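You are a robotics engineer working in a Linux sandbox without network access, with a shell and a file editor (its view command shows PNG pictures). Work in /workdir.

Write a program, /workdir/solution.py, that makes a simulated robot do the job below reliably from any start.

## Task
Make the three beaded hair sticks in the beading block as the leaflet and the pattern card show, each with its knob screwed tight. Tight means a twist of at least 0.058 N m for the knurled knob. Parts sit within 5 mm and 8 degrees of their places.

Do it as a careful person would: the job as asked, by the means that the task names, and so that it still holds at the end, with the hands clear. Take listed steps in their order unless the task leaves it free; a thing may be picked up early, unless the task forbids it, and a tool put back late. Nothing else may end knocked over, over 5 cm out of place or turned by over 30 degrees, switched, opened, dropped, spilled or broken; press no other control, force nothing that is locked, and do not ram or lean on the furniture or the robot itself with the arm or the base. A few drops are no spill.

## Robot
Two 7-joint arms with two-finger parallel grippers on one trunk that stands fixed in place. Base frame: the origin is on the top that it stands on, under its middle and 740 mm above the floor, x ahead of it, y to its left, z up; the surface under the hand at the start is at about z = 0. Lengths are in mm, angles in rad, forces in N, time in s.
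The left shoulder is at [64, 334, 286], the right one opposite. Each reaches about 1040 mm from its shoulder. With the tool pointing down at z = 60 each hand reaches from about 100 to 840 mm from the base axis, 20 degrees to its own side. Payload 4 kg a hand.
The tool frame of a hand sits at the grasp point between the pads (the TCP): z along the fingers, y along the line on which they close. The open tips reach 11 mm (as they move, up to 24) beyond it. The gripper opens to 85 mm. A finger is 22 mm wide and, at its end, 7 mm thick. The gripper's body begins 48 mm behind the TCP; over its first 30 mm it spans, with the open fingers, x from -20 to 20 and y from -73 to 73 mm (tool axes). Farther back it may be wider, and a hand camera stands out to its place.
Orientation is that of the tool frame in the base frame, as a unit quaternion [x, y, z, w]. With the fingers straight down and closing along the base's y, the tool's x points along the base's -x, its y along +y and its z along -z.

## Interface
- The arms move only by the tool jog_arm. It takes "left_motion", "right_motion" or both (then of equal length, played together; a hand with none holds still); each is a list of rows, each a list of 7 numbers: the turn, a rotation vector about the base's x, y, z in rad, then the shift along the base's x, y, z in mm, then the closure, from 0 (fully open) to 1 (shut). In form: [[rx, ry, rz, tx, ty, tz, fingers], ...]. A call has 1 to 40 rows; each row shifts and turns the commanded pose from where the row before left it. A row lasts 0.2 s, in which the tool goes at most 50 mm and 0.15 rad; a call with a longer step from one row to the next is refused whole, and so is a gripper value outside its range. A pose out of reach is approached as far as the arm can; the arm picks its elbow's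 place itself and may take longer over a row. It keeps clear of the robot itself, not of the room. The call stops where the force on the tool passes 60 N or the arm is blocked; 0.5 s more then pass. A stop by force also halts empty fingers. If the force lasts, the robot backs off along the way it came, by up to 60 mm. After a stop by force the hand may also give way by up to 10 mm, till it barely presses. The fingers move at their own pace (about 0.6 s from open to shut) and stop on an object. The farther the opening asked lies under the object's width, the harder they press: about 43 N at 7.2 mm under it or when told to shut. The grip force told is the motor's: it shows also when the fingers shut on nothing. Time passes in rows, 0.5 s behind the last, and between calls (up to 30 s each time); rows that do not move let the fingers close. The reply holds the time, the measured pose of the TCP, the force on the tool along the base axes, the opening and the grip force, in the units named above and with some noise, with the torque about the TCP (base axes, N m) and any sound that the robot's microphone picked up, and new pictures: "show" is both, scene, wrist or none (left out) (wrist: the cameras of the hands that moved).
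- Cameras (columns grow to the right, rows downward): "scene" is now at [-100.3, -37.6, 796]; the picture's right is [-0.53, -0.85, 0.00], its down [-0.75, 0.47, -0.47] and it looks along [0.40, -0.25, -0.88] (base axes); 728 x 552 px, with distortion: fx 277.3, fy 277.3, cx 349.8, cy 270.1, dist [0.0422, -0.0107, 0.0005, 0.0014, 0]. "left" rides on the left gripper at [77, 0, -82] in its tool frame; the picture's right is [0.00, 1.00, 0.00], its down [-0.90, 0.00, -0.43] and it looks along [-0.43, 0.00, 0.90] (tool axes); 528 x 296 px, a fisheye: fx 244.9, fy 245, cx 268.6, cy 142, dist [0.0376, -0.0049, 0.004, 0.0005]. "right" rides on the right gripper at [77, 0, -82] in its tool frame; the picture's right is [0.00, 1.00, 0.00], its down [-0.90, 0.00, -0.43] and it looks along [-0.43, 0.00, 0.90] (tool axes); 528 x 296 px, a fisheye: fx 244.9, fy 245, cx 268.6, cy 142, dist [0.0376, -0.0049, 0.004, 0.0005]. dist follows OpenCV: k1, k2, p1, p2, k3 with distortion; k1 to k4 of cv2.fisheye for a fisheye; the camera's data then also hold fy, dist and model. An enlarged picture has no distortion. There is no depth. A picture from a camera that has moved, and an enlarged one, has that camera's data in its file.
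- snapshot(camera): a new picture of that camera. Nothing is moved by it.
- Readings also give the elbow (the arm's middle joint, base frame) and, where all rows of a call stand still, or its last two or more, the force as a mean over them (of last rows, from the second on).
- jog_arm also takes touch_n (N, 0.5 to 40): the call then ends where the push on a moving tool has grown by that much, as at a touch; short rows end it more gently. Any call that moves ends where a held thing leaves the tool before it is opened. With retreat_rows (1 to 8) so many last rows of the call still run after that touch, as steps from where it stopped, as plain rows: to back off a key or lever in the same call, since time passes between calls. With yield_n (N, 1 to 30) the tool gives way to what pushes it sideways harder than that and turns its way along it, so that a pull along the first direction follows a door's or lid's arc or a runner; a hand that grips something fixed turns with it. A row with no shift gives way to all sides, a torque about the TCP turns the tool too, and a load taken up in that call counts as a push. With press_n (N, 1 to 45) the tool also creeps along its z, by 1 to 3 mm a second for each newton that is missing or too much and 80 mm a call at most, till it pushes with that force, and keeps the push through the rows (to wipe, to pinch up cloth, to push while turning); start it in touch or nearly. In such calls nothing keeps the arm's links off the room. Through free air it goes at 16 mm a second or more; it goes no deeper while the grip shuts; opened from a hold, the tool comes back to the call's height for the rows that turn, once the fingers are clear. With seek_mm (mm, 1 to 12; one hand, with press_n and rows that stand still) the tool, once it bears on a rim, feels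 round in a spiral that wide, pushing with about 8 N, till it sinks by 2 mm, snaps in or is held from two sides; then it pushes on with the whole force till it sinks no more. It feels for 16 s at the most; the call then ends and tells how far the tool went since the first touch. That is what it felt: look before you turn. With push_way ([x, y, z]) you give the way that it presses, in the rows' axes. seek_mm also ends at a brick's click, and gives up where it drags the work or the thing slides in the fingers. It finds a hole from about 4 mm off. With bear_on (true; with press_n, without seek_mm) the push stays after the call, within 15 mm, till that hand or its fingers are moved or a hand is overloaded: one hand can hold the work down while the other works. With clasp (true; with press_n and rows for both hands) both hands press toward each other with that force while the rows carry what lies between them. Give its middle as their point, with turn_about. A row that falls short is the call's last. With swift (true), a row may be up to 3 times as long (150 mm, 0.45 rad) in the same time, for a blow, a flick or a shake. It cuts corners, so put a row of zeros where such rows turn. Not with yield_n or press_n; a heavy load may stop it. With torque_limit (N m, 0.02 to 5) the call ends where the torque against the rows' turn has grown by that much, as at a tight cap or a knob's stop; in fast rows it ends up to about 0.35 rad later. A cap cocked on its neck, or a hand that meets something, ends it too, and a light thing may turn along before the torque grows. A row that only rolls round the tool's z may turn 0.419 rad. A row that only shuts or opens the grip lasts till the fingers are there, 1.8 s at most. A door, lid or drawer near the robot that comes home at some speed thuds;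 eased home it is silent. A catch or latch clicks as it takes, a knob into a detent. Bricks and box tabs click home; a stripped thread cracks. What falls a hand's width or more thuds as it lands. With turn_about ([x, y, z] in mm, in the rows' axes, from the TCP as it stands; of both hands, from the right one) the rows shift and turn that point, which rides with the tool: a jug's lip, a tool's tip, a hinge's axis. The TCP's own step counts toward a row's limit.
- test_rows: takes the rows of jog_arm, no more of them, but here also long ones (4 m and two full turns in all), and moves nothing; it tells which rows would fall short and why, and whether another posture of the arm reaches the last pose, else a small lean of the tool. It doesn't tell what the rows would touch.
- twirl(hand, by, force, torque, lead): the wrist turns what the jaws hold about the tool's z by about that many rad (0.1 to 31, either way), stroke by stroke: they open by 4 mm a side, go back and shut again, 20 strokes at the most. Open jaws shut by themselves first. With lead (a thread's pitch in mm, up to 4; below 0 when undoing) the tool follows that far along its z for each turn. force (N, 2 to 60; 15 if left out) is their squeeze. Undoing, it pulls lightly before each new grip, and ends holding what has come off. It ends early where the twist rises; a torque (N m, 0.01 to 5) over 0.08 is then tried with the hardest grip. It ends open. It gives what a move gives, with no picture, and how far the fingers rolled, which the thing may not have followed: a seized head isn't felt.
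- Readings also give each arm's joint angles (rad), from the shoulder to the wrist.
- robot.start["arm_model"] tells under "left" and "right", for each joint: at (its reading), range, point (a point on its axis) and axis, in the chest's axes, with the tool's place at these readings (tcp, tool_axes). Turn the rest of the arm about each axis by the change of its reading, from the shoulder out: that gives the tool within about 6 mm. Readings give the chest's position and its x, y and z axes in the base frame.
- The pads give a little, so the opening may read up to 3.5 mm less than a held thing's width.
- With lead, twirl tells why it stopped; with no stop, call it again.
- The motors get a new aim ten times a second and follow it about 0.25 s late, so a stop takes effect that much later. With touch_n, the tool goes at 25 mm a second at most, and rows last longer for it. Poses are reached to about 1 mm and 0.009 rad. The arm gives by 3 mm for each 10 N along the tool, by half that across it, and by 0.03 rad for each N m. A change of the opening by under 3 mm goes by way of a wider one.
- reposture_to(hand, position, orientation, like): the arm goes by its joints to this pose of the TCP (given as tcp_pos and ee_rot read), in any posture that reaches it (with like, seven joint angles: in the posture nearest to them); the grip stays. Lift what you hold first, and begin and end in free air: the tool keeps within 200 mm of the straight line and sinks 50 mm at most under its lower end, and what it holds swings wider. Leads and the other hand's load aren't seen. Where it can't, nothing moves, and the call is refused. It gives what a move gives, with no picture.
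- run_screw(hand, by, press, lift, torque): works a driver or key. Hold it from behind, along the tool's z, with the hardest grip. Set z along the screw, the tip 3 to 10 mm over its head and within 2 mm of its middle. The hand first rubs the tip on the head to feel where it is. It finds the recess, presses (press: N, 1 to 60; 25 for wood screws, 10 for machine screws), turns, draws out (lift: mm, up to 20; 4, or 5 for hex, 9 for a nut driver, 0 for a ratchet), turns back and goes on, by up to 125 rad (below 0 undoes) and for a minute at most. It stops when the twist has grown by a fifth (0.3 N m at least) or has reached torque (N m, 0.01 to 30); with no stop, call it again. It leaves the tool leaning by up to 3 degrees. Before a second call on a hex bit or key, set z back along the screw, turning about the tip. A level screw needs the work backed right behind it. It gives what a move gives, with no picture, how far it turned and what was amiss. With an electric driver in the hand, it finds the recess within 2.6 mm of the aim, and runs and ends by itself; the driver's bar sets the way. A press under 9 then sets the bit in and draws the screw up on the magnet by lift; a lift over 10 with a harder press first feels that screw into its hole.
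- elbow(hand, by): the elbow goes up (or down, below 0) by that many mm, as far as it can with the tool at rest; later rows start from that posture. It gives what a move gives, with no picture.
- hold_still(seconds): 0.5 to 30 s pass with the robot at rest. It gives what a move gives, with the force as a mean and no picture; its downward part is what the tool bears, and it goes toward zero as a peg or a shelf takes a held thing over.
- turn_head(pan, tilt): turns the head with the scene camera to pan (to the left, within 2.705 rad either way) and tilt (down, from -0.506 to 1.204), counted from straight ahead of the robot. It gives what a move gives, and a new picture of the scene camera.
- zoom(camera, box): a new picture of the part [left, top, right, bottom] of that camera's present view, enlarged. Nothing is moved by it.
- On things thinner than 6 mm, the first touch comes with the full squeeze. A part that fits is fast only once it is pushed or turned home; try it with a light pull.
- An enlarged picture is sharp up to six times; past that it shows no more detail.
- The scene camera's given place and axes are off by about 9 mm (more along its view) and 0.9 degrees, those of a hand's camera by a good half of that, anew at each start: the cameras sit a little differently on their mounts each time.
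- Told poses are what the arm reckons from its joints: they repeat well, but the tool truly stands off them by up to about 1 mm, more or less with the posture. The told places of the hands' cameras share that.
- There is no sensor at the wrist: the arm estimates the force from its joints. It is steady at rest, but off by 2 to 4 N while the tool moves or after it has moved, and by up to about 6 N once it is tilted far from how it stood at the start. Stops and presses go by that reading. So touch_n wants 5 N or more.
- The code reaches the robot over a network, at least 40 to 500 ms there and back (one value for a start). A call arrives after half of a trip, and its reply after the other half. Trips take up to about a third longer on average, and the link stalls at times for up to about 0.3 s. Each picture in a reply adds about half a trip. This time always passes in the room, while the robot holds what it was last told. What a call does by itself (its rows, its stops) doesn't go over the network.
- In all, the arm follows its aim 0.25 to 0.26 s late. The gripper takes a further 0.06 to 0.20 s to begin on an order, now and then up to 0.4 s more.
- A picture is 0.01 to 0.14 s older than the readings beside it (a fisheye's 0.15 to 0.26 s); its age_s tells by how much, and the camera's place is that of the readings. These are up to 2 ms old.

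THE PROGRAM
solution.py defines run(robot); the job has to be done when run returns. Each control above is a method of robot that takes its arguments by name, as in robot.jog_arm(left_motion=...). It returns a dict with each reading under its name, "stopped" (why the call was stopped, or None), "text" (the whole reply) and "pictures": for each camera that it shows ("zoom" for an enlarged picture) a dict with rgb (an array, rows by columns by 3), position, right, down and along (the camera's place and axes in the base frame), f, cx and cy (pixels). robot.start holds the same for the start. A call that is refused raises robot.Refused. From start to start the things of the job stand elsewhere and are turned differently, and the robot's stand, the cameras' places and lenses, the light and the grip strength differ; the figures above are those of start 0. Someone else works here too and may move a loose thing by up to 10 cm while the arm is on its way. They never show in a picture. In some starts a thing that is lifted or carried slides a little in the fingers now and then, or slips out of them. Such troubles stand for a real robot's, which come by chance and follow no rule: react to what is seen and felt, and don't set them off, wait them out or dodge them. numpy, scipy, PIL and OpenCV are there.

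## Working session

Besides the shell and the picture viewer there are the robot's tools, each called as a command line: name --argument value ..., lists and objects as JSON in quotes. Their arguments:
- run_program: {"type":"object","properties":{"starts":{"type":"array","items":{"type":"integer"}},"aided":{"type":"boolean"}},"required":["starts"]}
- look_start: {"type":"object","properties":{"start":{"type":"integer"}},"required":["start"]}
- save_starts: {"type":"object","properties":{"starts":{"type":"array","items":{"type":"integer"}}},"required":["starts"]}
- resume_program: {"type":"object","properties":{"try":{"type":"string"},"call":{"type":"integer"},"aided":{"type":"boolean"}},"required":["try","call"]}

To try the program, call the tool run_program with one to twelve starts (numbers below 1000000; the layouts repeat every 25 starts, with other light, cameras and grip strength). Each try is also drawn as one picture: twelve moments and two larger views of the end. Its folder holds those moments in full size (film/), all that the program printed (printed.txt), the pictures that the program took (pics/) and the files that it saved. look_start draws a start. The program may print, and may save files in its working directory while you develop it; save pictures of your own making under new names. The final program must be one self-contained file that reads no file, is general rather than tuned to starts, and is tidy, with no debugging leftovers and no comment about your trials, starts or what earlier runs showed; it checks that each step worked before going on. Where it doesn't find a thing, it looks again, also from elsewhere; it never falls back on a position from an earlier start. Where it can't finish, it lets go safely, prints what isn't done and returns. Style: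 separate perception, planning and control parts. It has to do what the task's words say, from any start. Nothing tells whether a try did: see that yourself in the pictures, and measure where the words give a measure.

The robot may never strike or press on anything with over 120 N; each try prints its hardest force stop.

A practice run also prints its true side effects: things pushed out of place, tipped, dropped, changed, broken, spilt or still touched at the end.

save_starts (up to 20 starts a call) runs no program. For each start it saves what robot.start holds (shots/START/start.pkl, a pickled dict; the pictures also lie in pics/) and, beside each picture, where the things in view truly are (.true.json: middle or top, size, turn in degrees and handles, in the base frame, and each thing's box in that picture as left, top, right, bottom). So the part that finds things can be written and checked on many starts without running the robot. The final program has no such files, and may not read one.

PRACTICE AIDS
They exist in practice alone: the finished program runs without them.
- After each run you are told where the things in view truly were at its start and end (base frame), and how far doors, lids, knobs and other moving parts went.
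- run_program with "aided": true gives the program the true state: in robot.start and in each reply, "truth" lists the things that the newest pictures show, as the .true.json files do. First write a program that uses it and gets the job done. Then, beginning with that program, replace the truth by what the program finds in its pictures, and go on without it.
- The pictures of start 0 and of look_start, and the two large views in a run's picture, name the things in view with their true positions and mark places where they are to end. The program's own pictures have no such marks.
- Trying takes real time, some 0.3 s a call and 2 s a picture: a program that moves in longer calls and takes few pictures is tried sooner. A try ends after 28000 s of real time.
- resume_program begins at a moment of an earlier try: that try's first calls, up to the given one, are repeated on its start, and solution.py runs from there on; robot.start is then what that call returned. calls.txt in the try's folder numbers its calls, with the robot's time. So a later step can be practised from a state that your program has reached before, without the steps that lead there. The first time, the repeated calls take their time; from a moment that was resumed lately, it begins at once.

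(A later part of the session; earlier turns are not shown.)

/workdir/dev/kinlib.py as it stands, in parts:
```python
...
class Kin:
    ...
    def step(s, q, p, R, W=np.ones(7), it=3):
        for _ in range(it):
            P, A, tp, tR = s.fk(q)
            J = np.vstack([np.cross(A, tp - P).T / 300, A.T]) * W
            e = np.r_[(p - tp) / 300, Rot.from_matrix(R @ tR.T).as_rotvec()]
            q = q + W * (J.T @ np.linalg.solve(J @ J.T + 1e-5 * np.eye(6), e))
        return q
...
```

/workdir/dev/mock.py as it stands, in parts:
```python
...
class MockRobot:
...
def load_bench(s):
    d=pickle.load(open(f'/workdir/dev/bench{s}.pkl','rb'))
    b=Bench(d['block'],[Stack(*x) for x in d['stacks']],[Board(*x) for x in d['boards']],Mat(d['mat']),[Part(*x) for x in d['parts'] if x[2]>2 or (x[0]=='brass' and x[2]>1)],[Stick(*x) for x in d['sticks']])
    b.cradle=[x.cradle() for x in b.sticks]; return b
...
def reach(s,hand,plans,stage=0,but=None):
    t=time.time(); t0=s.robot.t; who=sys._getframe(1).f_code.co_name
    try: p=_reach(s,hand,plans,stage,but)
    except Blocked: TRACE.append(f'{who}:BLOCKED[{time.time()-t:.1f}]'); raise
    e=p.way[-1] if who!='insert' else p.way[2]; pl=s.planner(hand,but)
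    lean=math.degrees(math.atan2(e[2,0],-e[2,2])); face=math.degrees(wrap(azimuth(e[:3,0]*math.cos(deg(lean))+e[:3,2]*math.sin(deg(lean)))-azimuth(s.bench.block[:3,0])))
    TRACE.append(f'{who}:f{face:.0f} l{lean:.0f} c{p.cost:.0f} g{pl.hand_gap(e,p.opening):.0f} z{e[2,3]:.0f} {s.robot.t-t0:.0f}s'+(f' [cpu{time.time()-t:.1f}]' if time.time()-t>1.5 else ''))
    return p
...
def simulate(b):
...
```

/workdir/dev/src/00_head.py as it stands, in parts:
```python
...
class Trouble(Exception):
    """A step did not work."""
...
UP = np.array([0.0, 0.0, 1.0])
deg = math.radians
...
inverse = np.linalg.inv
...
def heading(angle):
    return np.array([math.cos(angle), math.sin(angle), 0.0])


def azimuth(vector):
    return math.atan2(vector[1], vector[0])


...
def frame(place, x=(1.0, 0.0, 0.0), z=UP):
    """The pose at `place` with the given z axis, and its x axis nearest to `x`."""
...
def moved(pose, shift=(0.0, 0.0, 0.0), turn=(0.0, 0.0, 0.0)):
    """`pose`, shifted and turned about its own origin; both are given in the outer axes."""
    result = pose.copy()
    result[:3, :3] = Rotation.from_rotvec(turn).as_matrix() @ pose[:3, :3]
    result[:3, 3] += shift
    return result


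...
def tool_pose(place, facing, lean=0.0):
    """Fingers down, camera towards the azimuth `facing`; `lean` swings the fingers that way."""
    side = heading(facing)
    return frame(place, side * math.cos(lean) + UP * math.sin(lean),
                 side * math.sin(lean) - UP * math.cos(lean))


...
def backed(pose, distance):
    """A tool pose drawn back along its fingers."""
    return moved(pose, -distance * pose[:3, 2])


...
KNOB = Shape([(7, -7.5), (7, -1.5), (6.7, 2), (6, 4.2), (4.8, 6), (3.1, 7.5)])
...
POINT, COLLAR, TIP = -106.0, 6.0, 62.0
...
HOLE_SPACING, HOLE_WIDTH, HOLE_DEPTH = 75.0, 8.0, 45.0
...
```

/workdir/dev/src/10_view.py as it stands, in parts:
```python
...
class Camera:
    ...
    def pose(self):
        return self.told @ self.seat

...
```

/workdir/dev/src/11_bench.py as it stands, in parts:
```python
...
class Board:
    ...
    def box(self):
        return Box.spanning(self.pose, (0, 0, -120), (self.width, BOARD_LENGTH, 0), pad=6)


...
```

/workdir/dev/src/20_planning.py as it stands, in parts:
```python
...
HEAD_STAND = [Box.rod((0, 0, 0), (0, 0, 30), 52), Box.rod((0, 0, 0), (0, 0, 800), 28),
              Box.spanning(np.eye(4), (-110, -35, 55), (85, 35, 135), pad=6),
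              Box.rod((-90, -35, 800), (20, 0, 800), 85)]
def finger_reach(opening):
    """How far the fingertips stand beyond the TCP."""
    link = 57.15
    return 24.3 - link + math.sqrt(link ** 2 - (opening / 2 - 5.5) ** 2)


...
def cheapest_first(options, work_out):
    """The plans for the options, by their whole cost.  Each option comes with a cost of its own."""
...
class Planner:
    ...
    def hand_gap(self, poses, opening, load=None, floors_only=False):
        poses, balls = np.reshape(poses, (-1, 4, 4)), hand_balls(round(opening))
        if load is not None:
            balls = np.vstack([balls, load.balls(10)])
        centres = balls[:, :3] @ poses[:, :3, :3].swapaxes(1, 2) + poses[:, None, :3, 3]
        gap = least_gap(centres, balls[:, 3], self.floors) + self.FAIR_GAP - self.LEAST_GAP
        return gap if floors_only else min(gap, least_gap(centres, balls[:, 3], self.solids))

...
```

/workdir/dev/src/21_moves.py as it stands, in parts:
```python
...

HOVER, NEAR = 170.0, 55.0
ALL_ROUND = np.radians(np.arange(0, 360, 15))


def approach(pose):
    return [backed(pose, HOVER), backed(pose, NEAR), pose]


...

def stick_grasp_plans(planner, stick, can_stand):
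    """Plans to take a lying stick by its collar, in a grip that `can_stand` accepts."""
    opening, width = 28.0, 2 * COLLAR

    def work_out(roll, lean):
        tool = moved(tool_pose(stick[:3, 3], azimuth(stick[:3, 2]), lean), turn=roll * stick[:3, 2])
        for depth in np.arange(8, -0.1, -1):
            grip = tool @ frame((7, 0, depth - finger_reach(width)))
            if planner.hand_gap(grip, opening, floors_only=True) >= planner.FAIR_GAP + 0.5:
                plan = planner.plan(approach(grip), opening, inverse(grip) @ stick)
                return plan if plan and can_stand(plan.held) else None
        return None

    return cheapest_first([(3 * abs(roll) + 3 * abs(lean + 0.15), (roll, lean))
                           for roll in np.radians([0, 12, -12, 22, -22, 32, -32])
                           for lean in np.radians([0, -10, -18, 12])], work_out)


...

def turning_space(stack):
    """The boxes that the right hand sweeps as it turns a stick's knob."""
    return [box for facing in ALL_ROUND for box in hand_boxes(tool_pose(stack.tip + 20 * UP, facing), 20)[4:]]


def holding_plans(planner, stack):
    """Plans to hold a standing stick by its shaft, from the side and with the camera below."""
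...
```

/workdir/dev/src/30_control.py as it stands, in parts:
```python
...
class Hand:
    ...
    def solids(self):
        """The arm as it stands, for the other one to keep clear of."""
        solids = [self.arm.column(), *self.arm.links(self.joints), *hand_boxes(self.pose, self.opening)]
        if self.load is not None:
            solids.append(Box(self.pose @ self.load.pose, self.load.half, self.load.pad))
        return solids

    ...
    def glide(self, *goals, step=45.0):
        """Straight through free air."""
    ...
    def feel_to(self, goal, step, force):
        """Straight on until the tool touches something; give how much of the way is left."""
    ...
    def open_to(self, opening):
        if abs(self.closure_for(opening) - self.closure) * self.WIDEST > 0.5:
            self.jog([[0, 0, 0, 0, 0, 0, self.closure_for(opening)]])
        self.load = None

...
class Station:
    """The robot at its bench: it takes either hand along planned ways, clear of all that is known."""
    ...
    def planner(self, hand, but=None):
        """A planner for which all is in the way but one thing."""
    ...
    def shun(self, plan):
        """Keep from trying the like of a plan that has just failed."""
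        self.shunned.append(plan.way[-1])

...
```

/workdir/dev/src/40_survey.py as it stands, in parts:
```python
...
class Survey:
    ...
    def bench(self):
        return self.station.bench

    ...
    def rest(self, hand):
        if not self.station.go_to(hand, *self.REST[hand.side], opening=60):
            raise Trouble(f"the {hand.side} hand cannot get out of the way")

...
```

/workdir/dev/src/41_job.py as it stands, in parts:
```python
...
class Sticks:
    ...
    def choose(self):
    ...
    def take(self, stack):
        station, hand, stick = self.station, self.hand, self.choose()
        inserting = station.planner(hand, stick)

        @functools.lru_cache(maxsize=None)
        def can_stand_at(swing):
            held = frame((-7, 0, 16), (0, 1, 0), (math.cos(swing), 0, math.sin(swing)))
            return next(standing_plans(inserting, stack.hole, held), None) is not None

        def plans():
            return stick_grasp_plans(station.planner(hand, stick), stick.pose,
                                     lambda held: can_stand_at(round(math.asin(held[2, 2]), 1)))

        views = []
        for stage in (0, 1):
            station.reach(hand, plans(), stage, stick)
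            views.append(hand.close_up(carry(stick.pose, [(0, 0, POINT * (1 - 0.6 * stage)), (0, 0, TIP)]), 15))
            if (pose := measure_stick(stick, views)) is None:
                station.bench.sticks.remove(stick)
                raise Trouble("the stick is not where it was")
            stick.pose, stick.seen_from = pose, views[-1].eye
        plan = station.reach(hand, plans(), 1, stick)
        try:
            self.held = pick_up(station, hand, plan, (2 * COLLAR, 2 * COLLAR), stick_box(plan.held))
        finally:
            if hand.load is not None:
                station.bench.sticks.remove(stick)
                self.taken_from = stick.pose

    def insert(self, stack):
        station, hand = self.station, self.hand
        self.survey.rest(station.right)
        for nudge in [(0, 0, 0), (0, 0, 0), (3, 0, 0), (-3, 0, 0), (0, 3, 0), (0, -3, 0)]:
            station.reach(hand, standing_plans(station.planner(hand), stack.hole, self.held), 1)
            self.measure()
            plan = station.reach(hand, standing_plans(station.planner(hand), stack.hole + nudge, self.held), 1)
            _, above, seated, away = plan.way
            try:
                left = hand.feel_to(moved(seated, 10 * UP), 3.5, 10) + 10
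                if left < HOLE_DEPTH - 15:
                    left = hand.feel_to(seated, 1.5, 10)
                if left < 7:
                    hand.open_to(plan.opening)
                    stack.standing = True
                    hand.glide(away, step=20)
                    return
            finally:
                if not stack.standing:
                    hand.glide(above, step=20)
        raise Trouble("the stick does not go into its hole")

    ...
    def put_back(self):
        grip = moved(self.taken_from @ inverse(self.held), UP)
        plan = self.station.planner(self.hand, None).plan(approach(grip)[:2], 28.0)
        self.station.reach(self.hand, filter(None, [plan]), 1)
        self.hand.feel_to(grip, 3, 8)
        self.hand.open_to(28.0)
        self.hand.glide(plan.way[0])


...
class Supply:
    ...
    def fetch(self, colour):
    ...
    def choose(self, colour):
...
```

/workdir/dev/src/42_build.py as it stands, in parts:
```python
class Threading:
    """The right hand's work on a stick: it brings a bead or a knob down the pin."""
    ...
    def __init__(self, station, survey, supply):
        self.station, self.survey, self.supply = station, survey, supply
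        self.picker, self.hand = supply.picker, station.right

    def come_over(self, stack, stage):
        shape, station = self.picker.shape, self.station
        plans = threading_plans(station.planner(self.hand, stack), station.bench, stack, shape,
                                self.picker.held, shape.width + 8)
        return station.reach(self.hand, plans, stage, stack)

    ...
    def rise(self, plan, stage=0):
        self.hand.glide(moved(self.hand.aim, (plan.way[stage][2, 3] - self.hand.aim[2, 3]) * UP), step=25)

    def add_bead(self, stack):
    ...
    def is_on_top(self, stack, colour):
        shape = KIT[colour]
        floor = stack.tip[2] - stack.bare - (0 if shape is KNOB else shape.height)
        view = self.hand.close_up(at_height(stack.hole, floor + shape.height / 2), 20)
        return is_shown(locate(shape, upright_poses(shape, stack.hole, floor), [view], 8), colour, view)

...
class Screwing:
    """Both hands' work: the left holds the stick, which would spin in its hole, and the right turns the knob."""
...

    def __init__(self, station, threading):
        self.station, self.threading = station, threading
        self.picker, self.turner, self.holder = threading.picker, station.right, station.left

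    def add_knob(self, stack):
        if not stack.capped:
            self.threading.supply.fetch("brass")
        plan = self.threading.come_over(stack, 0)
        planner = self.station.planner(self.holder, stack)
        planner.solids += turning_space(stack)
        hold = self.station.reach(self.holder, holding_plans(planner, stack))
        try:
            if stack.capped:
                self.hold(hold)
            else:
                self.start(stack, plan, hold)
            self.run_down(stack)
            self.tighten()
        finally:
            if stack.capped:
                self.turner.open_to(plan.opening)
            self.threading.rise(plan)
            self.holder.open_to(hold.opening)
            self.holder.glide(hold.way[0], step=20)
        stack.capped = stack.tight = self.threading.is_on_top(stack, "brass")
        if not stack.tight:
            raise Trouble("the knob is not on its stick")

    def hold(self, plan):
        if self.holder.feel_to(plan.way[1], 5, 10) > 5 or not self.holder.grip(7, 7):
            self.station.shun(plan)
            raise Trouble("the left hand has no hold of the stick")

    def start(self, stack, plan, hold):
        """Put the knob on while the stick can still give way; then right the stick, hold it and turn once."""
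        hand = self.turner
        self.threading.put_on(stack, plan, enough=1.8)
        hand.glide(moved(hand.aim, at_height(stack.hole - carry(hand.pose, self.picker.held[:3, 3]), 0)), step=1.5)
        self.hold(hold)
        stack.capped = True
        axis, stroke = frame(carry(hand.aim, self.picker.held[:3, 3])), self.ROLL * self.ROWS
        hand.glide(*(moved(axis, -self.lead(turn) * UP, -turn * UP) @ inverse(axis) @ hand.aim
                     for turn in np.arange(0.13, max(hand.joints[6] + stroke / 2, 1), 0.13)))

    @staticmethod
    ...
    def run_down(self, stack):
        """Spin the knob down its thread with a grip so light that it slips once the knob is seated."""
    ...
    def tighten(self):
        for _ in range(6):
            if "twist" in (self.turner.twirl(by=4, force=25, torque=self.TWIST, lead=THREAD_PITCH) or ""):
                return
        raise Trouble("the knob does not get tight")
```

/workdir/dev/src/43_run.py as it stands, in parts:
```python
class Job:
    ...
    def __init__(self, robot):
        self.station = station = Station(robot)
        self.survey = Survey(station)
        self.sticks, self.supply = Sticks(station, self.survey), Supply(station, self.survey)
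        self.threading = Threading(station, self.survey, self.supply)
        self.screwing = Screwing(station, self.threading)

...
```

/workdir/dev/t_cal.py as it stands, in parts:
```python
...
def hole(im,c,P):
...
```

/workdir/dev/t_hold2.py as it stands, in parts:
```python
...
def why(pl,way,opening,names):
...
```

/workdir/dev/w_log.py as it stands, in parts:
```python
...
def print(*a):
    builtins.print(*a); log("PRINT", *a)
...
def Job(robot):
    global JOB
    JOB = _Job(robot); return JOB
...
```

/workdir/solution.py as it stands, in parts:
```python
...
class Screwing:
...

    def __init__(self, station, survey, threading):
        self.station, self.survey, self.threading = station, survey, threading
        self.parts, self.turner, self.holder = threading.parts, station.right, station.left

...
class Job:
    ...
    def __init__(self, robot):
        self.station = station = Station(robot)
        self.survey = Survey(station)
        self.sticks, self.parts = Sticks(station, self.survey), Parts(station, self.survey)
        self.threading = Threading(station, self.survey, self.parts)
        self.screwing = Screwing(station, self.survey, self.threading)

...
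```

```bash
cd /workdir; python - <<'E'
p='dev/src/21_moves.py'; s=open(p).read()
old=s[s.index('def turning_space'):]
new='''def holding_plans(planner, stack, behind):
    """Plans to hold a standing stick by its shaft, from about the azimuth `behind`.

    The hand lies so flat, with its camera below, that the other one can turn above it.
    """
    def work_out(facing, lean):
        grip = backed(tool_pose(stack.hole + 30 * UP, facing, lean), 8)
        near = backed(grip, 32)
        return planner.plan([moved(near, 45 * heading(facing) + 150 * UP), near, grip], 28.0)

    return cheapest_first([(abs(turn) + 4 * abs(lean + deg(48)), (behind + turn, lean))
                           for turn in np.radians(np.arange(-75, 76, 7.5)) for lean in np.radians([-45, -48, -52])], work_out)
'''
open(p,'w').write(s.replace(old,new))
p='dev/src/42_build.py'; s=open(p).read()
old=s[s.index('    def add_knob'):s.index('    def start(self')]
new='''    def add_knob(self, stack):
        station = self.station
        if not stack.capped and (self.turner.load is None or self.picker.shape is not KNOB):
            self.threading.supply.fetch("brass")
        self.survey.rest(self.turner)
        behind = azimuth(station.bench.block[:3, 1]) + deg(15)
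        hold = station.reach(self.holder, holding_plans(station.planner(self.holder, stack), stack, behind), 1, stack)
        try:
            if self.holder.feel_to(hold.way[2], 5, 10) > 5:
                station.shun(hold)
                raise Trouble("something is in the way of the left hand")
            self.screw_on(stack, hold)
        finally:
            self.holder.open_to(hold.opening)
            self.survey.rest(self.turner)
            self.holder.glide(hold.way[1], hold.way[0], step=25)

    def screw_on(self, stack, hold):
        plan = self.threading.come_over(stack, 0)
        try:
            if stack.capped:
                self.hold(hold)
            else:
                self.start(stack, plan, hold)
            self.run_down(stack)
            self.tighten()
        finally:
            if stack.capped:
                self.turner.open_to(plan.opening)
            self.threading.rise(plan)
        stack.capped = stack.tight = self.threading.is_on_top(stack, "brass")
        if not stack.tight:
            raise Trouble("the knob is not on its stick")

    def hold(self, plan):
        if not self.holder.grip(7, 7):
            self.station.shun(plan)
            raise Trouble("the left hand has no hold of the stick")

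'''
s=s.replace(old,new)
s=s.replace('''    def __init__(self, station, threading):
        self.station, self.threading = station, threading
''','''    def __init__(self, station, survey, threading):
        self.station, self.survey, self.threading = station, survey, threading
''')
open(p,'w').write(s)
p='dev/src/43_run.py'; s=open(p).read()
s=s.replace('Screwing(station, self.threading)','Screwing(station, self.survey, self.threading)')
open(p,'w').write(s)
E
cat > dev/t_st.py <<'E'
exec(open('/workdir/dev/mock.py').read().split("if __name__")[0])
_en=Station._enter
def en(s,hand,plan,stage,but):
    try: _en(s,hand,plan,stage,but)
    except Blocked as e: TRACE.append(f'({e})'); raise
Station._enter=en
Threading.add_bead=lambda s,k: setattr(k,'beads',k.beads+1)
Threading.add_bead.__name__='skip'
_p=persist
def persist(station,step,tries):
    if getattr(step,'func',step).__name__=='skip': return step()
    return _p(station,step,tries)
for s in map(int,sys.argv[1:]):
    t=time.time(); print('== layout',s); job=simulate(load_bench(s)); print('   sim',round(job.station.robot.t),'cpu',round(time.time()-t))
E
(python dev/t_st.py 0 2 > /tmp/a.txt &  python dev/t_st.py 1 3 > /tmp/b.txt; wait); cat /tmp/a.txt /tmp/b.txt | cut -c1-600
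```

```text
== layout 0
  run None  26s | go_to:f0 l0 c2 g40 z430 10s | go_to:f-90 l-30 c2 g40 z240 7s | go_to:f55 l10 c2 g40 z150 7s 
  stand 506  35s | take:f-0 l0 c7 g3 z35 6s | take:f-0 l-0 c7 g3 z35 1s | take:f-0 l-0 c7 g3 z35 1s | insert:f-0 l90 c3 g22 z116 11s | insert:f-0 l90 c1 g22 z116 1s 
  stand 431  42s | take:f-0 l-10 c4 g9 z35 13s [cpu2.3] | take:f-0 l-10 c1 g8 z35 1s | take:f-0 l-10 c2 g8 z35 1s | insert:f-23 l80 c3 g28 z119 11s | insert:f-23 l80 c1 g28 z119 1s 
  stand 356  44s | take:f-1 l-10 c3 g17 z36 13s [cpu1.9] | take:f-0 l-10 c1 g16 z35 1s | take:f-0 l-10 c1 g16 z35 1s | (no route) | insert:f-30 l80 c5 g17 z119 12s | (no route) | insert:f-30 l80 c3 g17 z119 1s 
  add_knob 356 brass@[576, -225] 125s | go_to:f0 l0 c3 g40 z430 16s | take:f-45 l0 c1 g20 z37 3s | take:f-45 l0 c2 g9 z26 2s | take:f-45 l0 c2 g9 z26 1s | go_to:f-90 l-30 c1 g40 z240 2s | add_knob:f105 l-48 c2 g11 z85 7s | come_over:f120 l0 c3 g19 z192 7s | go_to:f-90 l-30 c2 g40 z240 7s 
  add_knob 431 brass@[717, -216] 116s | go_to:f0 l0 c1 g40 z430 6s | take:f-45 l0 c1 g20 z37 3s | take:f-45 l0 c2 g9 z26 2s | take:f-45 l0 c2 g9 z26 1s | go_to:f-90 l-30 c1 g40 z240 2s | add_knob:f98 l-45 c2 g11 z86 8s | come_over:f105 l0 c3 g9 z192 7s | go_to:f-90 l-30 c2 g40 z240 7s 
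  add_knob 506 brass@[485, -243] 137s | go_to:f0 l0 c1 g40 z450 6s | take:f-75 l-20 c9 g14 z37 2s | take:f-45 l-12 c11 g8 z28 5s [cpu4.3] | take:f-0 l-12 c11 g7 z28 2s [cpu4.6] | put_down:f15 l-12 c4 g9 z28 2s | take:f15 l0 c1 g21 z38 2s | take:f15 l0 c2 g9 z26 2s | take:f15 l0 c2 g9 z26 1s | go_to:f-90 l-35 c1 g40 z200 4s | add_knob:f98 l-48 c2 g11 z85 8s | come_over:f90 l0 c2 g19 z192 6s | go_to:f-90 l-30 c2 g40 z240 7s 
   sim 530 cpu 30
== layout 2
  run None  26s | go_to:f0 l0 c2 g40 z430 10s | go_to:f-90 l-30 c2 g40 z240 7s | go_to:f55 l10 c2 g40 z150 7s 
  stand 504  35s | take:f0 l0 c4 g7 z38 6s | take:f-0 l-0 c5 g4 z35 1s | take:f-0 l-0 c5 g4 z35 1s | insert:f-0 l90 c3 g21 z116 11s | insert:f-0 l90 c1 g21 z116 1s 
  stand 429  42s | take:f0 l-10 c4 g9 z34 13s [cpu2.4] | take:f-0 l-10 c1 g9 z35 1s | take:f-0 l-10 c2 g9 z35 1s | insert:f-23 l80 c3 g27 z119 11s | insert:f-23 l80 c1 g27 z119 1s 
trying again: the left hand has no way to where it is needed
trying again: the left hand has no way to where it is needed
trying again: the left hand has no way to where it is needed
trying again: the left hand has no way to where it is needed
trying again: the left hand has no way to where it is needed
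  stand 354  22s | take:f0 l-10 c3 g16 z35 13s [cpu1.9] | take:f-0 l-10 c1 g16 z35 1s | take:f-0 l-10 c1 g16 z35 1s | (no route) | (no route) | insert:BLOCKED[1.5] | (no route) | (no route) | insert:BLOCKED[1.4] | (no route) | (no route) | insert:BLOCKED[1.5] | (no route) | (no route) | insert:BLOCKED[1.4] | (no route) | (no route) | insert:BLOCKED[1.4] | (no route) | (no route) | insert:BLOCKED[1.5] 
GAVE UP the left hand has no way to where it is needed
  put_back None  9s | put_back:f-0 l-10 c0 g40 z90 1s 
   sim 139 cpu 17
== layout 1
  run None  26s | go_to:f0 l0 c2 g40 z430 10s | go_to:f-90 l-30 c2 g40 z240 7s | go_to:f55 l10 c2 g40 z150 7s 
  stand 505  35s | take:f-0 l0 c5 g5 z36 6s | take:f0 l-0 c5 g4 z35 1s | take:f0 l-0 c6 g4 z35 1s | insert:f0 l90 c3 g21 z116 11s | insert:f0 l90 c1 g21 z116 1s 
  stand 430  42s | take:f-0 l-10 c4 g8 z34 13s [cpu2.4] | take:f0 l-10 c1 g8 z35 1s | take:f0 l-10 c2 g8 z35 1s | insert:f-22 l80 c3 g28 z119 11s | insert:f-22 l80 c1 g28 z119 1s 
  stand 355  44s | take:f0 l-10 c3 g15 z34 13s [cpu1.9] | take:f0 l-10 c1 g16 z35 1s | take:f0 l-10 c1 g16 z35 1s | (no route) | insert:f-30 l80 c4 g16 z119 12s | insert:f-30 l80 c2 g16 z119 1s 
  add_knob 355 brass@[888, -121] 128s | (no route) | go_to:f0 l0 c3 g40 z450 15s [cpu1.7] | take:f-45 l0 c2 g20 z37 6s | take:f-45 l0 c2 g9 z26 2s | take:f-45 l0 c2 g9 z26 1s | go_to:f-90 l-30 c1 g40 z240 5s | add_knob:f105 l-45 c2 g10 z86 7s | come_over:f120 l0 c3 g10 z192 7s | go_to:f-90 l-30 c2 g40 z240 7s 
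  add_knob 430 brass@[649, -246] 115s | go_to:f0 l0 c1 g40 z450 5s | take:f-45 l0 c1 g20 z37 3s | take:f-45 l0 c2 g9 z26 2s | take:f-45 l0 c2 g9 z26 1s | go_to:f-90 l-30 c1 g40 z240 2s | add_knob:f98 l-45 c2 g10 z86 7s | come_over:f105 l0 c3 g10 z192 7s | go_to:f-90 l-30 c2 g40 z240 7s 
  add_knob 505 brass@[716, 34] 119s | go_to:f0 l0 c1 g40 z450 6s | take:f-15 l0 c2 g17 z37 5s | take:f-15 l0 c2 g9 z26 2s | take:f-30 l0 c2 g9 z26 1s | go_to:f-90 l-30 c1 g40 z240 4s | add_knob:f90 l-45 c3 g10 z86 8s | come_over:f90 l0 c2 g11 z192 7s | go_to:f-90 l-30 c2 g40 z240 7s 
   sim 516 cpu 21
== layout 3
  run None  26s | go_to:f0 l0 c2 g40 z430 10s | go_to:f-90 l-30 c2 g40 z240 7s | go_to:f55 l10 c2 g40 z150 7s 
  stand 504  37s | take:f0 l-0 c5 g5 z33 8s | take:f-0 l-0 c3 g6 z35 1s | take:f-0 l-0 c3 g6 z35 1s | insert:f-0 l90 c3 g21 z116 11s | insert:f-0 l90 c1 g21 z116 1s 
  stand 429  42s | take:f1 l0 c4 g13 z32 8s | take:f-0 l0 c2 g12 z36 8s | take:f-0 l0 c3 g12 z36 1s | insert:f7 l90 c5 g24 z116 10s | insert:f7 l90 c3 g24 z116 1s 
trying again: the left hand has no way to where it is needed
trying again: the left hand has no way to where it is needed
trying again: the left hand has no way to where it is needed
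trying again: the left hand has no way to where it is needed
trying again: the left hand has no way to where it is needed
  stand 354  0s | (no route) | (no route) | (no route) | (no route) | (no route) | (no route) | (no route) | take:BLOCKED[2.8] | (no route) | (no route) | (no route) | (no route) | (no route) | (no route) | (no route) | take:BLOCKED[2.8] | (no route) | (no route) | (no route) | (no route) | (no route) | (no route) | (no route) | take:BLOCKED[2.8] | (no route) | (no route) | (no route) | (no route) | (no route) | (no route) | (no route) | take:BLOCKED[2.8] | (no route) | (no route) | (no route) | (no route) | (no route) | (no route) | (no route) | take:BLOCKED[2.7] | (no route) | (no route) | (
GAVE UP the left hand has no way to where it is needed
the left hand stays where it is: the left hand cannot get out of the way
   sim 105 cpu 22
```

```bash
cd /workdir; python - <<'E'
p='dev/src/21_moves.py'; s=open(p).read()
old=s[s.index('def stick_grasp_plans'):s.index('def holding_plans')]
new='''def stick_grasp_plans(planner, stick, standing_cost):
    """Plans to take a lying stick by its collar.  `standing_cost` tells how a grip suits what follows."""
    def work_out(roll, lean):
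        tool = moved(tool_pose(stick[:3, 3], azimuth(stick[:3, 2]), lean), turn=roll * stick[:3, 2])
        for depth in np.arange(8, -0.1, -1):
            grip = tool @ frame((5, 0, depth - finger_reach(2 * COLLAR)))
            if planner.hand_gap(grip, STICK_OPENING, floors_only=True) >= planner.FAIR_GAP + 0.5:
                plan = planner.plan(approach(grip), STICK_OPENING, inverse(grip) @ stick)
                if plan is None or standing_cost(lean) is None:
                    return None
                plan.cost += standing_cost(lean)
                return plan
        return None

    return cheapest_first([(3 * abs(roll) + 6 * abs(lean + deg(20)), (roll, lean))
                           for roll in np.radians([0, 12, -12, 22, -22, 32, -32])
                           for lean in np.radians([0, -10, -20, -30, 12])], work_out)


def over_hole(held, facing, hole, rise):
    """The tool pose that has a held stick upright, with its point `rise` above a hole."""
    fingers = np.cross(held[:3, 2], np.cross(UP, held[:3, 2]))
    return frame(hole + (rise - POINT) * UP, heading(facing)) @ inverse(frame(held[:3, 3], fingers, held[:3, 2]))


def standing_plans(planner, hole, held):
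    """Plans to put a held stick into a hole, to draw the open hand away and to raise it."""
    def work_out(facing):
        way = [over_hole(held, facing, hole, rise) for rise in (75, 18, -HOLE_DEPTH - 2)]
        return planner.plan(way + [moved(way[-1], rise * UP - 30 * heading(facing)) for rise in (10, 125)],
                            STICK_OPENING, held)

    return cheapest_first([(0.0, (facing,)) for facing in np.radians(np.arange(0, 360, 7.5))], work_out)


'''
s=s.replace(old,new).replace('near, grip], 28.0)','near, grip], STICK_OPENING)').replace('HOVER, NEAR = 170.0, 55.0\n','HOVER, NEAR = 170.0, 55.0\nSTICK_OPENING = 28.0\n')
open(p,'w').write(s)
p='dev/src/41_job.py'; s=open(p).read()
old=s[s.index('        @functools.lru_cache(maxsize=None)\n        def can_stand_at'):s.index('        views = []\n        for stage in (0, 1)')]
new='''        @functools.lru_cache(maxsize=None)
        def standing_cost(lean):
            held = frame((-5, 0, 16), (0, 1, 0), (math.cos(lean), 0, math.sin(lean)))
            return next((plan.cost for plan in standing_plans(inserting, stack.hole, held)), None)

        def plans():
            return stick_grasp_plans(station.planner(hand, stick), stick.pose, standing_cost)

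'''
s=s.replace(old,new)
s=s.replace('_, above, seated, away = plan.way','_, above, seated, *away = plan.way').replace('hand.glide(away, step=20)','hand.glide(*away, step=25)')
s=s.replace('[:2], 28.0)','[:2], STICK_OPENING)').replace('self.hand.open_to(28.0)','self.hand.open_to(STICK_OPENING)')
open(p,'w').write(s)
E
sed -i 's/^Threading.add_bead=lambda/if os.environ.get("NOKNOB"): Screwing.add_knob=lambda s,k:None; Screwing.add_knob.__name__="skip"\nThreading.add_bead=lambda/' dev/t_st.py
(NOKNOB=1 python dev/t_st.py 0 2 4 6 8 10 > /tmp/a.txt &  NOKNOB=1 python dev/t_st.py 1 3 5 7 9 11 > /tmp/b.txt; wait); cat /tmp/a.txt /tmp/b.txt | grep -v "run None" | sed 's/take://g; s/insert:/I /g' | cut -c1-250
```

```text
== layout 0
  stand 506  35s | f-0 l0 c11 g3 z35 6s | f-0 l-0 c11 g3 z35 1s | f-0 l-0 c12 g3 z35 1s | I f-23 l90 c2 g25 z114 10s | I f-23 l90 c1 g25 z114 1s 
  stand 431  41s | f-0 l-10 c6 g9 z35 11s [cpu1.6] | f-0 l-10 c3 g8 z35 1s | f-0 l-10 c4 g8 z35 1s | I f-23 l80 c3 g27 z117 11s | I f-23 l80 c1 g27 z117 1s 
  stand 356  42s | f-1 l-20 c4 g10 z34 12s [cpu1.7] | f-0 l-20 c2 g10 z34 1s | f-0 l-20 c2 g10 z34 1s | I f-30 l70 c3 g40 z119 12s | I f-30 l70 c1 g40 z119 1s 
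   sim 155 cpu 8
== layout 2
  stand 504  35s | f0 l0 c8 g7 z38 6s | f-0 l-0 c10 g4 z35 1s | f-0 l-0 c10 g4 z35 1s | I f-15 l90 c2 g20 z114 10s | I f-15 l90 c1 g20 z114 1s 
  stand 429  41s | f0 l-10 c6 g9 z35 11s [cpu1.6] | f-0 l-10 c3 g9 z35 1s | f-0 l-10 c4 g9 z35 1s | I f-23 l80 c3 g26 z117 11s | I f-23 l80 c1 g26 z117 1s 
  stand 354  42s | f0 l-20 c4 g9 z33 12s [cpu1.8] | f-0 l-20 c2 g9 z34 1s | f-0 l-20 c2 g9 z34 1s | I f-30 l70 c3 g40 z119 12s | I f-30 l70 c1 g40 z119 1s 
   sim 155 cpu 8
== layout 4
  stand 505  37s | f-0 l0 c11 g4 z35 8s | f-0 l-0 c10 g4 z35 1s | f-0 l-0 c10 g4 z35 1s | I f-15 l90 c2 g20 z114 10s | I f-15 l90 c1 g20 z114 1s 
  stand 430  41s | f0 l-10 c6 g9 z34 11s [cpu1.7] | f-0 l-10 c3 g10 z35 1s | f-0 l-10 c4 g10 z35 1s | I f-23 l80 c3 g27 z117 11s | I f-23 l80 c1 g27 z117 1s 
  stand 355  43s | f-0 l-20 c4 g9 z33 12s [cpu1.7] | f-0 l-20 c2 g10 z34 1s | f-0 l-20 c2 g10 z34 1s | I f-23 l70 c3 g33 z119 12s | I f-23 l70 c1 g33 z119 1s 
   sim 157 cpu 9
== layout 6
trying again: the left hand has no way to where it is needed
trying again: the left hand has no way to where it is needed
trying again: the left hand has no way to where it is needed
trying again: the left hand has no way to where it is needed
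trying again: the left hand has no way to where it is needed
  stand 504  0s | BLOCKED[0.5] | BLOCKED[0.5] | BLOCKED[0.4] | BLOCKED[0.4] | BLOCKED[0.4] | BLOCKED[0.4] 
GAVE UP the left hand has no way to where it is needed
   sim 33 cpu 3
== layout 8
  stand 506  35s | f-0 l0 c11 g4 z34 6s | f0 l-0 c10 g4 z35 1s | f0 l-0 c10 g4 z35 1s | I f-22 l90 c2 g25 z114 10s | I f-22 l90 c1 g25 z114 1s 
  stand 431  41s | f-0 l-10 c6 g7 z34 11s | f0 l-10 c3 g7 z35 1s | f0 l-10 c3 g7 z35 1s | I f-30 l80 c3 g40 z117 11s | I f-30 l80 c1 g40 z117 1s 
  stand 356  42s | f0 l-20 c4 g10 z34 12s [cpu1.9] | f0 l-20 c2 g10 z34 1s | f0 l-20 c2 g10 z34 1s | I f-30 l70 c3 g40 z119 12s | I f-30 l70 c1 g40 z119 1s 
   sim 155 cpu 8
== layout 10
  stand 505  37s | f0 l0 c13 g2 z33 8s | f-0 l-0 c10 g4 z35 1s | f-0 l-0 c10 g4 z35 1s | I f-23 l90 c2 g25 z114 10s | I f-23 l90 c1 g25 z114 1s 
  stand 430  41s | f-0 l-10 c5 g7 z34 11s [cpu1.6] | f-0 l-10 c3 g8 z35 1s | f-0 l-10 c3 g8 z35 1s | I f-30 l80 c3 g40 z117 11s | I f-30 l80 c1 g40 z117 1s 
  stand 355  42s | f-0 l-20 c4 g10 z34 12s [cpu1.9] | f-0 l-20 c2 g10 z34 1s | f-0 l-20 c2 g10 z34 1s | I f-30 l70 c3 g40 z119 12s | I f-30 l70 c1 g40 z119 1s 
   sim 157 cpu 8
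== layout 1
  stand 505  35s | f-0 l0 c10 g5 z36 6s | f0 l-0 c10 g4 z35 1s | f0 l-0 c10 g4 z35 1s | I f-15 l90 c2 g20 z114 10s | I f-15 l90 c1 g20 z114 1s 
  stand 430  41s | f-0 l-10 c6 g8 z35 11s [cpu1.6] | f0 l-10 c3 g9 z35 1s | f0 l-10 c4 g9 z35 1s | I f-22 l80 c3 g27 z117 11s | I f-22 l80 c1 g27 z117 1s 
  stand 355  42s | f0 l-20 c4 g9 z33 12s [cpu1.7] | f0 l-20 c2 g10 z34 1s | f0 l-20 c2 g10 z34 1s | I f-30 l70 c3 g40 z119 12s | I f-30 l70 c1 g40 z119 1s 
   sim 155 cpu 8
== layout 3
  stand 504  37s | f0 l-0 c10 g5 z33 8s | f-0 l-0 c8 g6 z35 1s | f-0 l-0 c8 g6 z35 1s | I f-23 l90 c2 g25 z114 10s | I f-23 l90 c1 g25 z114 1s 
  stand 429  41s | f0 l-10 c6 g7 z32 11s [cpu1.7] | f-0 l-10 c3 g10 z35 1s | f-0 l-10 c4 g10 z35 1s | I f-23 l80 c3 g27 z117 11s | I f-23 l80 c1 g27 z117 1s 
  stand 354  42s | f0 l-20 c4 g9 z31 11s [cpu1.8] | f-0 l-20 c2 g9 z34 1s | f-0 l-20 c2 g9 z34 1s | I f-30 l70 c3 g40 z119 12s | I f-30 l70 c1 g40 z119 1s 
   sim 157 cpu 8
== layout 5
  stand 504  35s | f-0 l0 c10 g4 z36 6s | f-0 l-0 c11 g3 z35 1s | f-0 l-0 c11 g3 z35 1s | I f-30 l90 c2 g32 z114 10s | I f-30 l90 c1 g32 z114 1s 
  stand 429  41s | f-1 l-10 c5 g9 z35 11s [cpu1.7] | f-0 l-10 c3 g8 z35 1s | f-0 l-10 c3 g8 z35 1s | I f-30 l80 c3 g40 z117 11s | I f-30 l80 c1 g40 z117 1s 
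  stand 354  42s | f-0 l-20 c4 g9 z34 12s [cpu2.0] | f-0 l-20 c2 g9 z34 1s | f-0 l-20 c2 g9 z34 1s | I f-30 l70 c3 g40 z119 12s | I f-30 l70 c1 g40 z119 1s 
   sim 155 cpu 8
== layout 7
  stand 505  38s | f-0 l-10 c7 g7 z40 7s | f0 l-0 c8 g5 z35 4s | f0 l-0 c8 g5 z35 1s | I f-22 l90 c2 g25 z114 10s | I f-22 l90 c1 g25 z114 1s 
  stand 430  41s | f-0 l-10 c6 g7 z33 11s [cpu1.6] | f0 l-10 c3 g9 z35 1s | f0 l-10 c3 g9 z35 1s | I f-30 l80 c3 g40 z117 11s | I f-30 l80 c1 g40 z117 1s 
  stand 355  42s | f-0 l-20 c4 g9 z33 12s [cpu1.8] | f0 l-20 c2 g10 z34 1s | f0 l-20 c2 g10 z34 1s | I f-30 l70 c3 g40 z119 12s | I f-30 l70 c1 g40 z119 1s 
   sim 158 cpu 8
== layout 9
trying again: the left hand has no way to where it is needed
trying again: the left hand has no way to where it is needed
trying again: the left hand has no way to where it is needed
trying again: the left hand has no way to where it is needed
trying again: the left hand has no way to where it is needed
  stand 505  0s | BLOCKED[0.1] | BLOCKED[0.1] | BLOCKED[0.1] | BLOCKED[0.1] | BLOCKED[0.1] | BLOCKED[0.1] 
GAVE UP the left hand has no way to where it is needed
   sim 33 cpu 1
== layout 11
  stand 506  37s | f-0 l0 c10 g4 z34 8s | f0 l-0 c9 g5 z35 1s | f0 l-0 c9 g5 z35 1s | I f-22 l90 c2 g25 z114 10s | I f-22 l90 c1 g25 z114 1s 
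  stand 431  41s | f-0 l-10 c6 g7 z33 11s [cpu1.5] | f0 l-10 c3 g9 z35 1s | f0 l-10 c4 g9 z35 1s | I f-30 l80 c3 g39 z117 11s | I f-30 l80 c1 g39 z117 1s 
  stand 356  42s | f0 l-20 c4 g9 z33 12s [cpu1.8] | f0 l-20 c2 g10 z34 1s | f0 l-20 c2 g10 z34 1s | I f-30 l70 c3 g40 z119 12s | I f-30 l70 c1 g40 z119 1s 
   sim 157 cpu 8
```

```bash
cd /workdir; cat > dev/t_tk.py <<'E'
exec(open('/workdir/dev/t_hold2.py').read().rsplit("if __name__",1)[0])
for s in map(int,sys.argv[1:]):
    b=load_bench(s); robot=MockRobot(); job=Job(robot); st=job.station; st.bench=b
    for h in(st.left,st.right): h.glide(moved(h.aim,40*UP)); job.survey.rest(h)
    print(s,[uv(x.pose[:3,3]).round().tolist() for x in b.sticks],[(p.colour,uv(p.place)[:2].round().tolist()) for p in b.parts if uv(p.place)[0]<350])
    stick=job.sticks.choose(); pl=st.planner(st.left,stick); R=st.right.solids()
    def names(x):
        return 'B' if 120<x.half.max()<300 and x.pad==6 else 'C' if x.pad==52 and abs(x.half[2]-143)<2 else 'H' if x in HEAD_STAND else 'R' if any(np.allclose(x.pose,r.pose) for r in R) else 'W' if x.half.max()>400 else 'p' if any(np.allclose(x.pose,p.box().pose) for p in b.parts) else 'o'
    for lean in(12,0,-10,-20,-30):
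        row=[]
        for roll in (-32,-22,-12,0,12,22,32):
            P=stick.pose; tool=moved(tool_pose(P[:3,3],azimuth(P[:3,2]),deg(lean)),turn=deg(roll)*P[:3,2]); g=None
            for depth in np.arange(8,-.1,-1):
                grip=tool@frame((5,0,depth-finger_reach(12)))
                if pl.hand_gap(grip,28,floors_only=True)>=8.5: g=grip; break
            row.append(why(pl,approach(g),28,names) if g is not None else '  floor  ')
        print(f'{lean:4d}',' |'.join(row))
E
python dev/t_tk.py 0 6 9
```

```text
0 [[194.0, -32.0, 21.0], [194.0, -79.0, 20.0], [193.0, -127.0, 20.0]] [('red', [293.0, -111.0])]
  12   -3o  40 |   2o  36 |   7C  25 | -17C  40 | -35C  40 | -49C  40 | -54C -99
   0   -3o  40 |   3o  40 |  -5C  40 | -39R   7 | -58R -19 | -57R -99 | -55C -99
 -10   -4o  40 |  -0o  40 |  -7C  35 | -43R -27 | -78R -78 | -58R -99 | -54C -99
 -20   -5o  40 |  -4C  40 | -20C  31 | -53R -28 | -78R -99 | -88C -99 | -72C -99
 -30   -6o  40 | -15C  40 | -30C  40 | -52C -99 | -59C -99 | -81C -99 | -95C -99
6 [[186.0, -133.0, 8.0], [192.0, -31.0, 20.0], [192.0, -80.0, 19.0]] [('red', [334.0, 24.0])]
  12   floor   |  floor   |   6o  17 | -13C  40 | -33C  40 |  floor   |  floor  
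   0   floor   |  floor   |  -7C  40 | -42R   8 | -58R -14 |  floor   |  floor  
 -10   floor   |  floor   |  floor   | -43R -30 |  floor   |  floor   |  floor  
 -20   floor   |  floor   |  floor   | -54R -33 |  floor   |  floor   |  floor  
 -30   floor   |  floor   |  floor   |  floor   |  floor   |  floor   |  floor  
9 [[185.0, -131.0, 7.0], [188.0, -32.0, 13.0], [191.0, -79.0, 18.0]] []
  12   floor   |  floor   |  floor   | -13C  40 |  floor   |  floor   |  floor  
   0   floor   |  floor   |  -7C  40 | -43R   9 | -54R -10 |  floor   |  floor  
 -10   floor   |  floor   |  floor   | -45R -31 |  floor   |  floor   |  floor  
 -20   floor   |  floor   |  floor   | -54R -36 |  floor   |  floor   |  floor  
 -30   floor   |  floor   |  floor   |  floor   |  floor   |  floor   |  floor  
```

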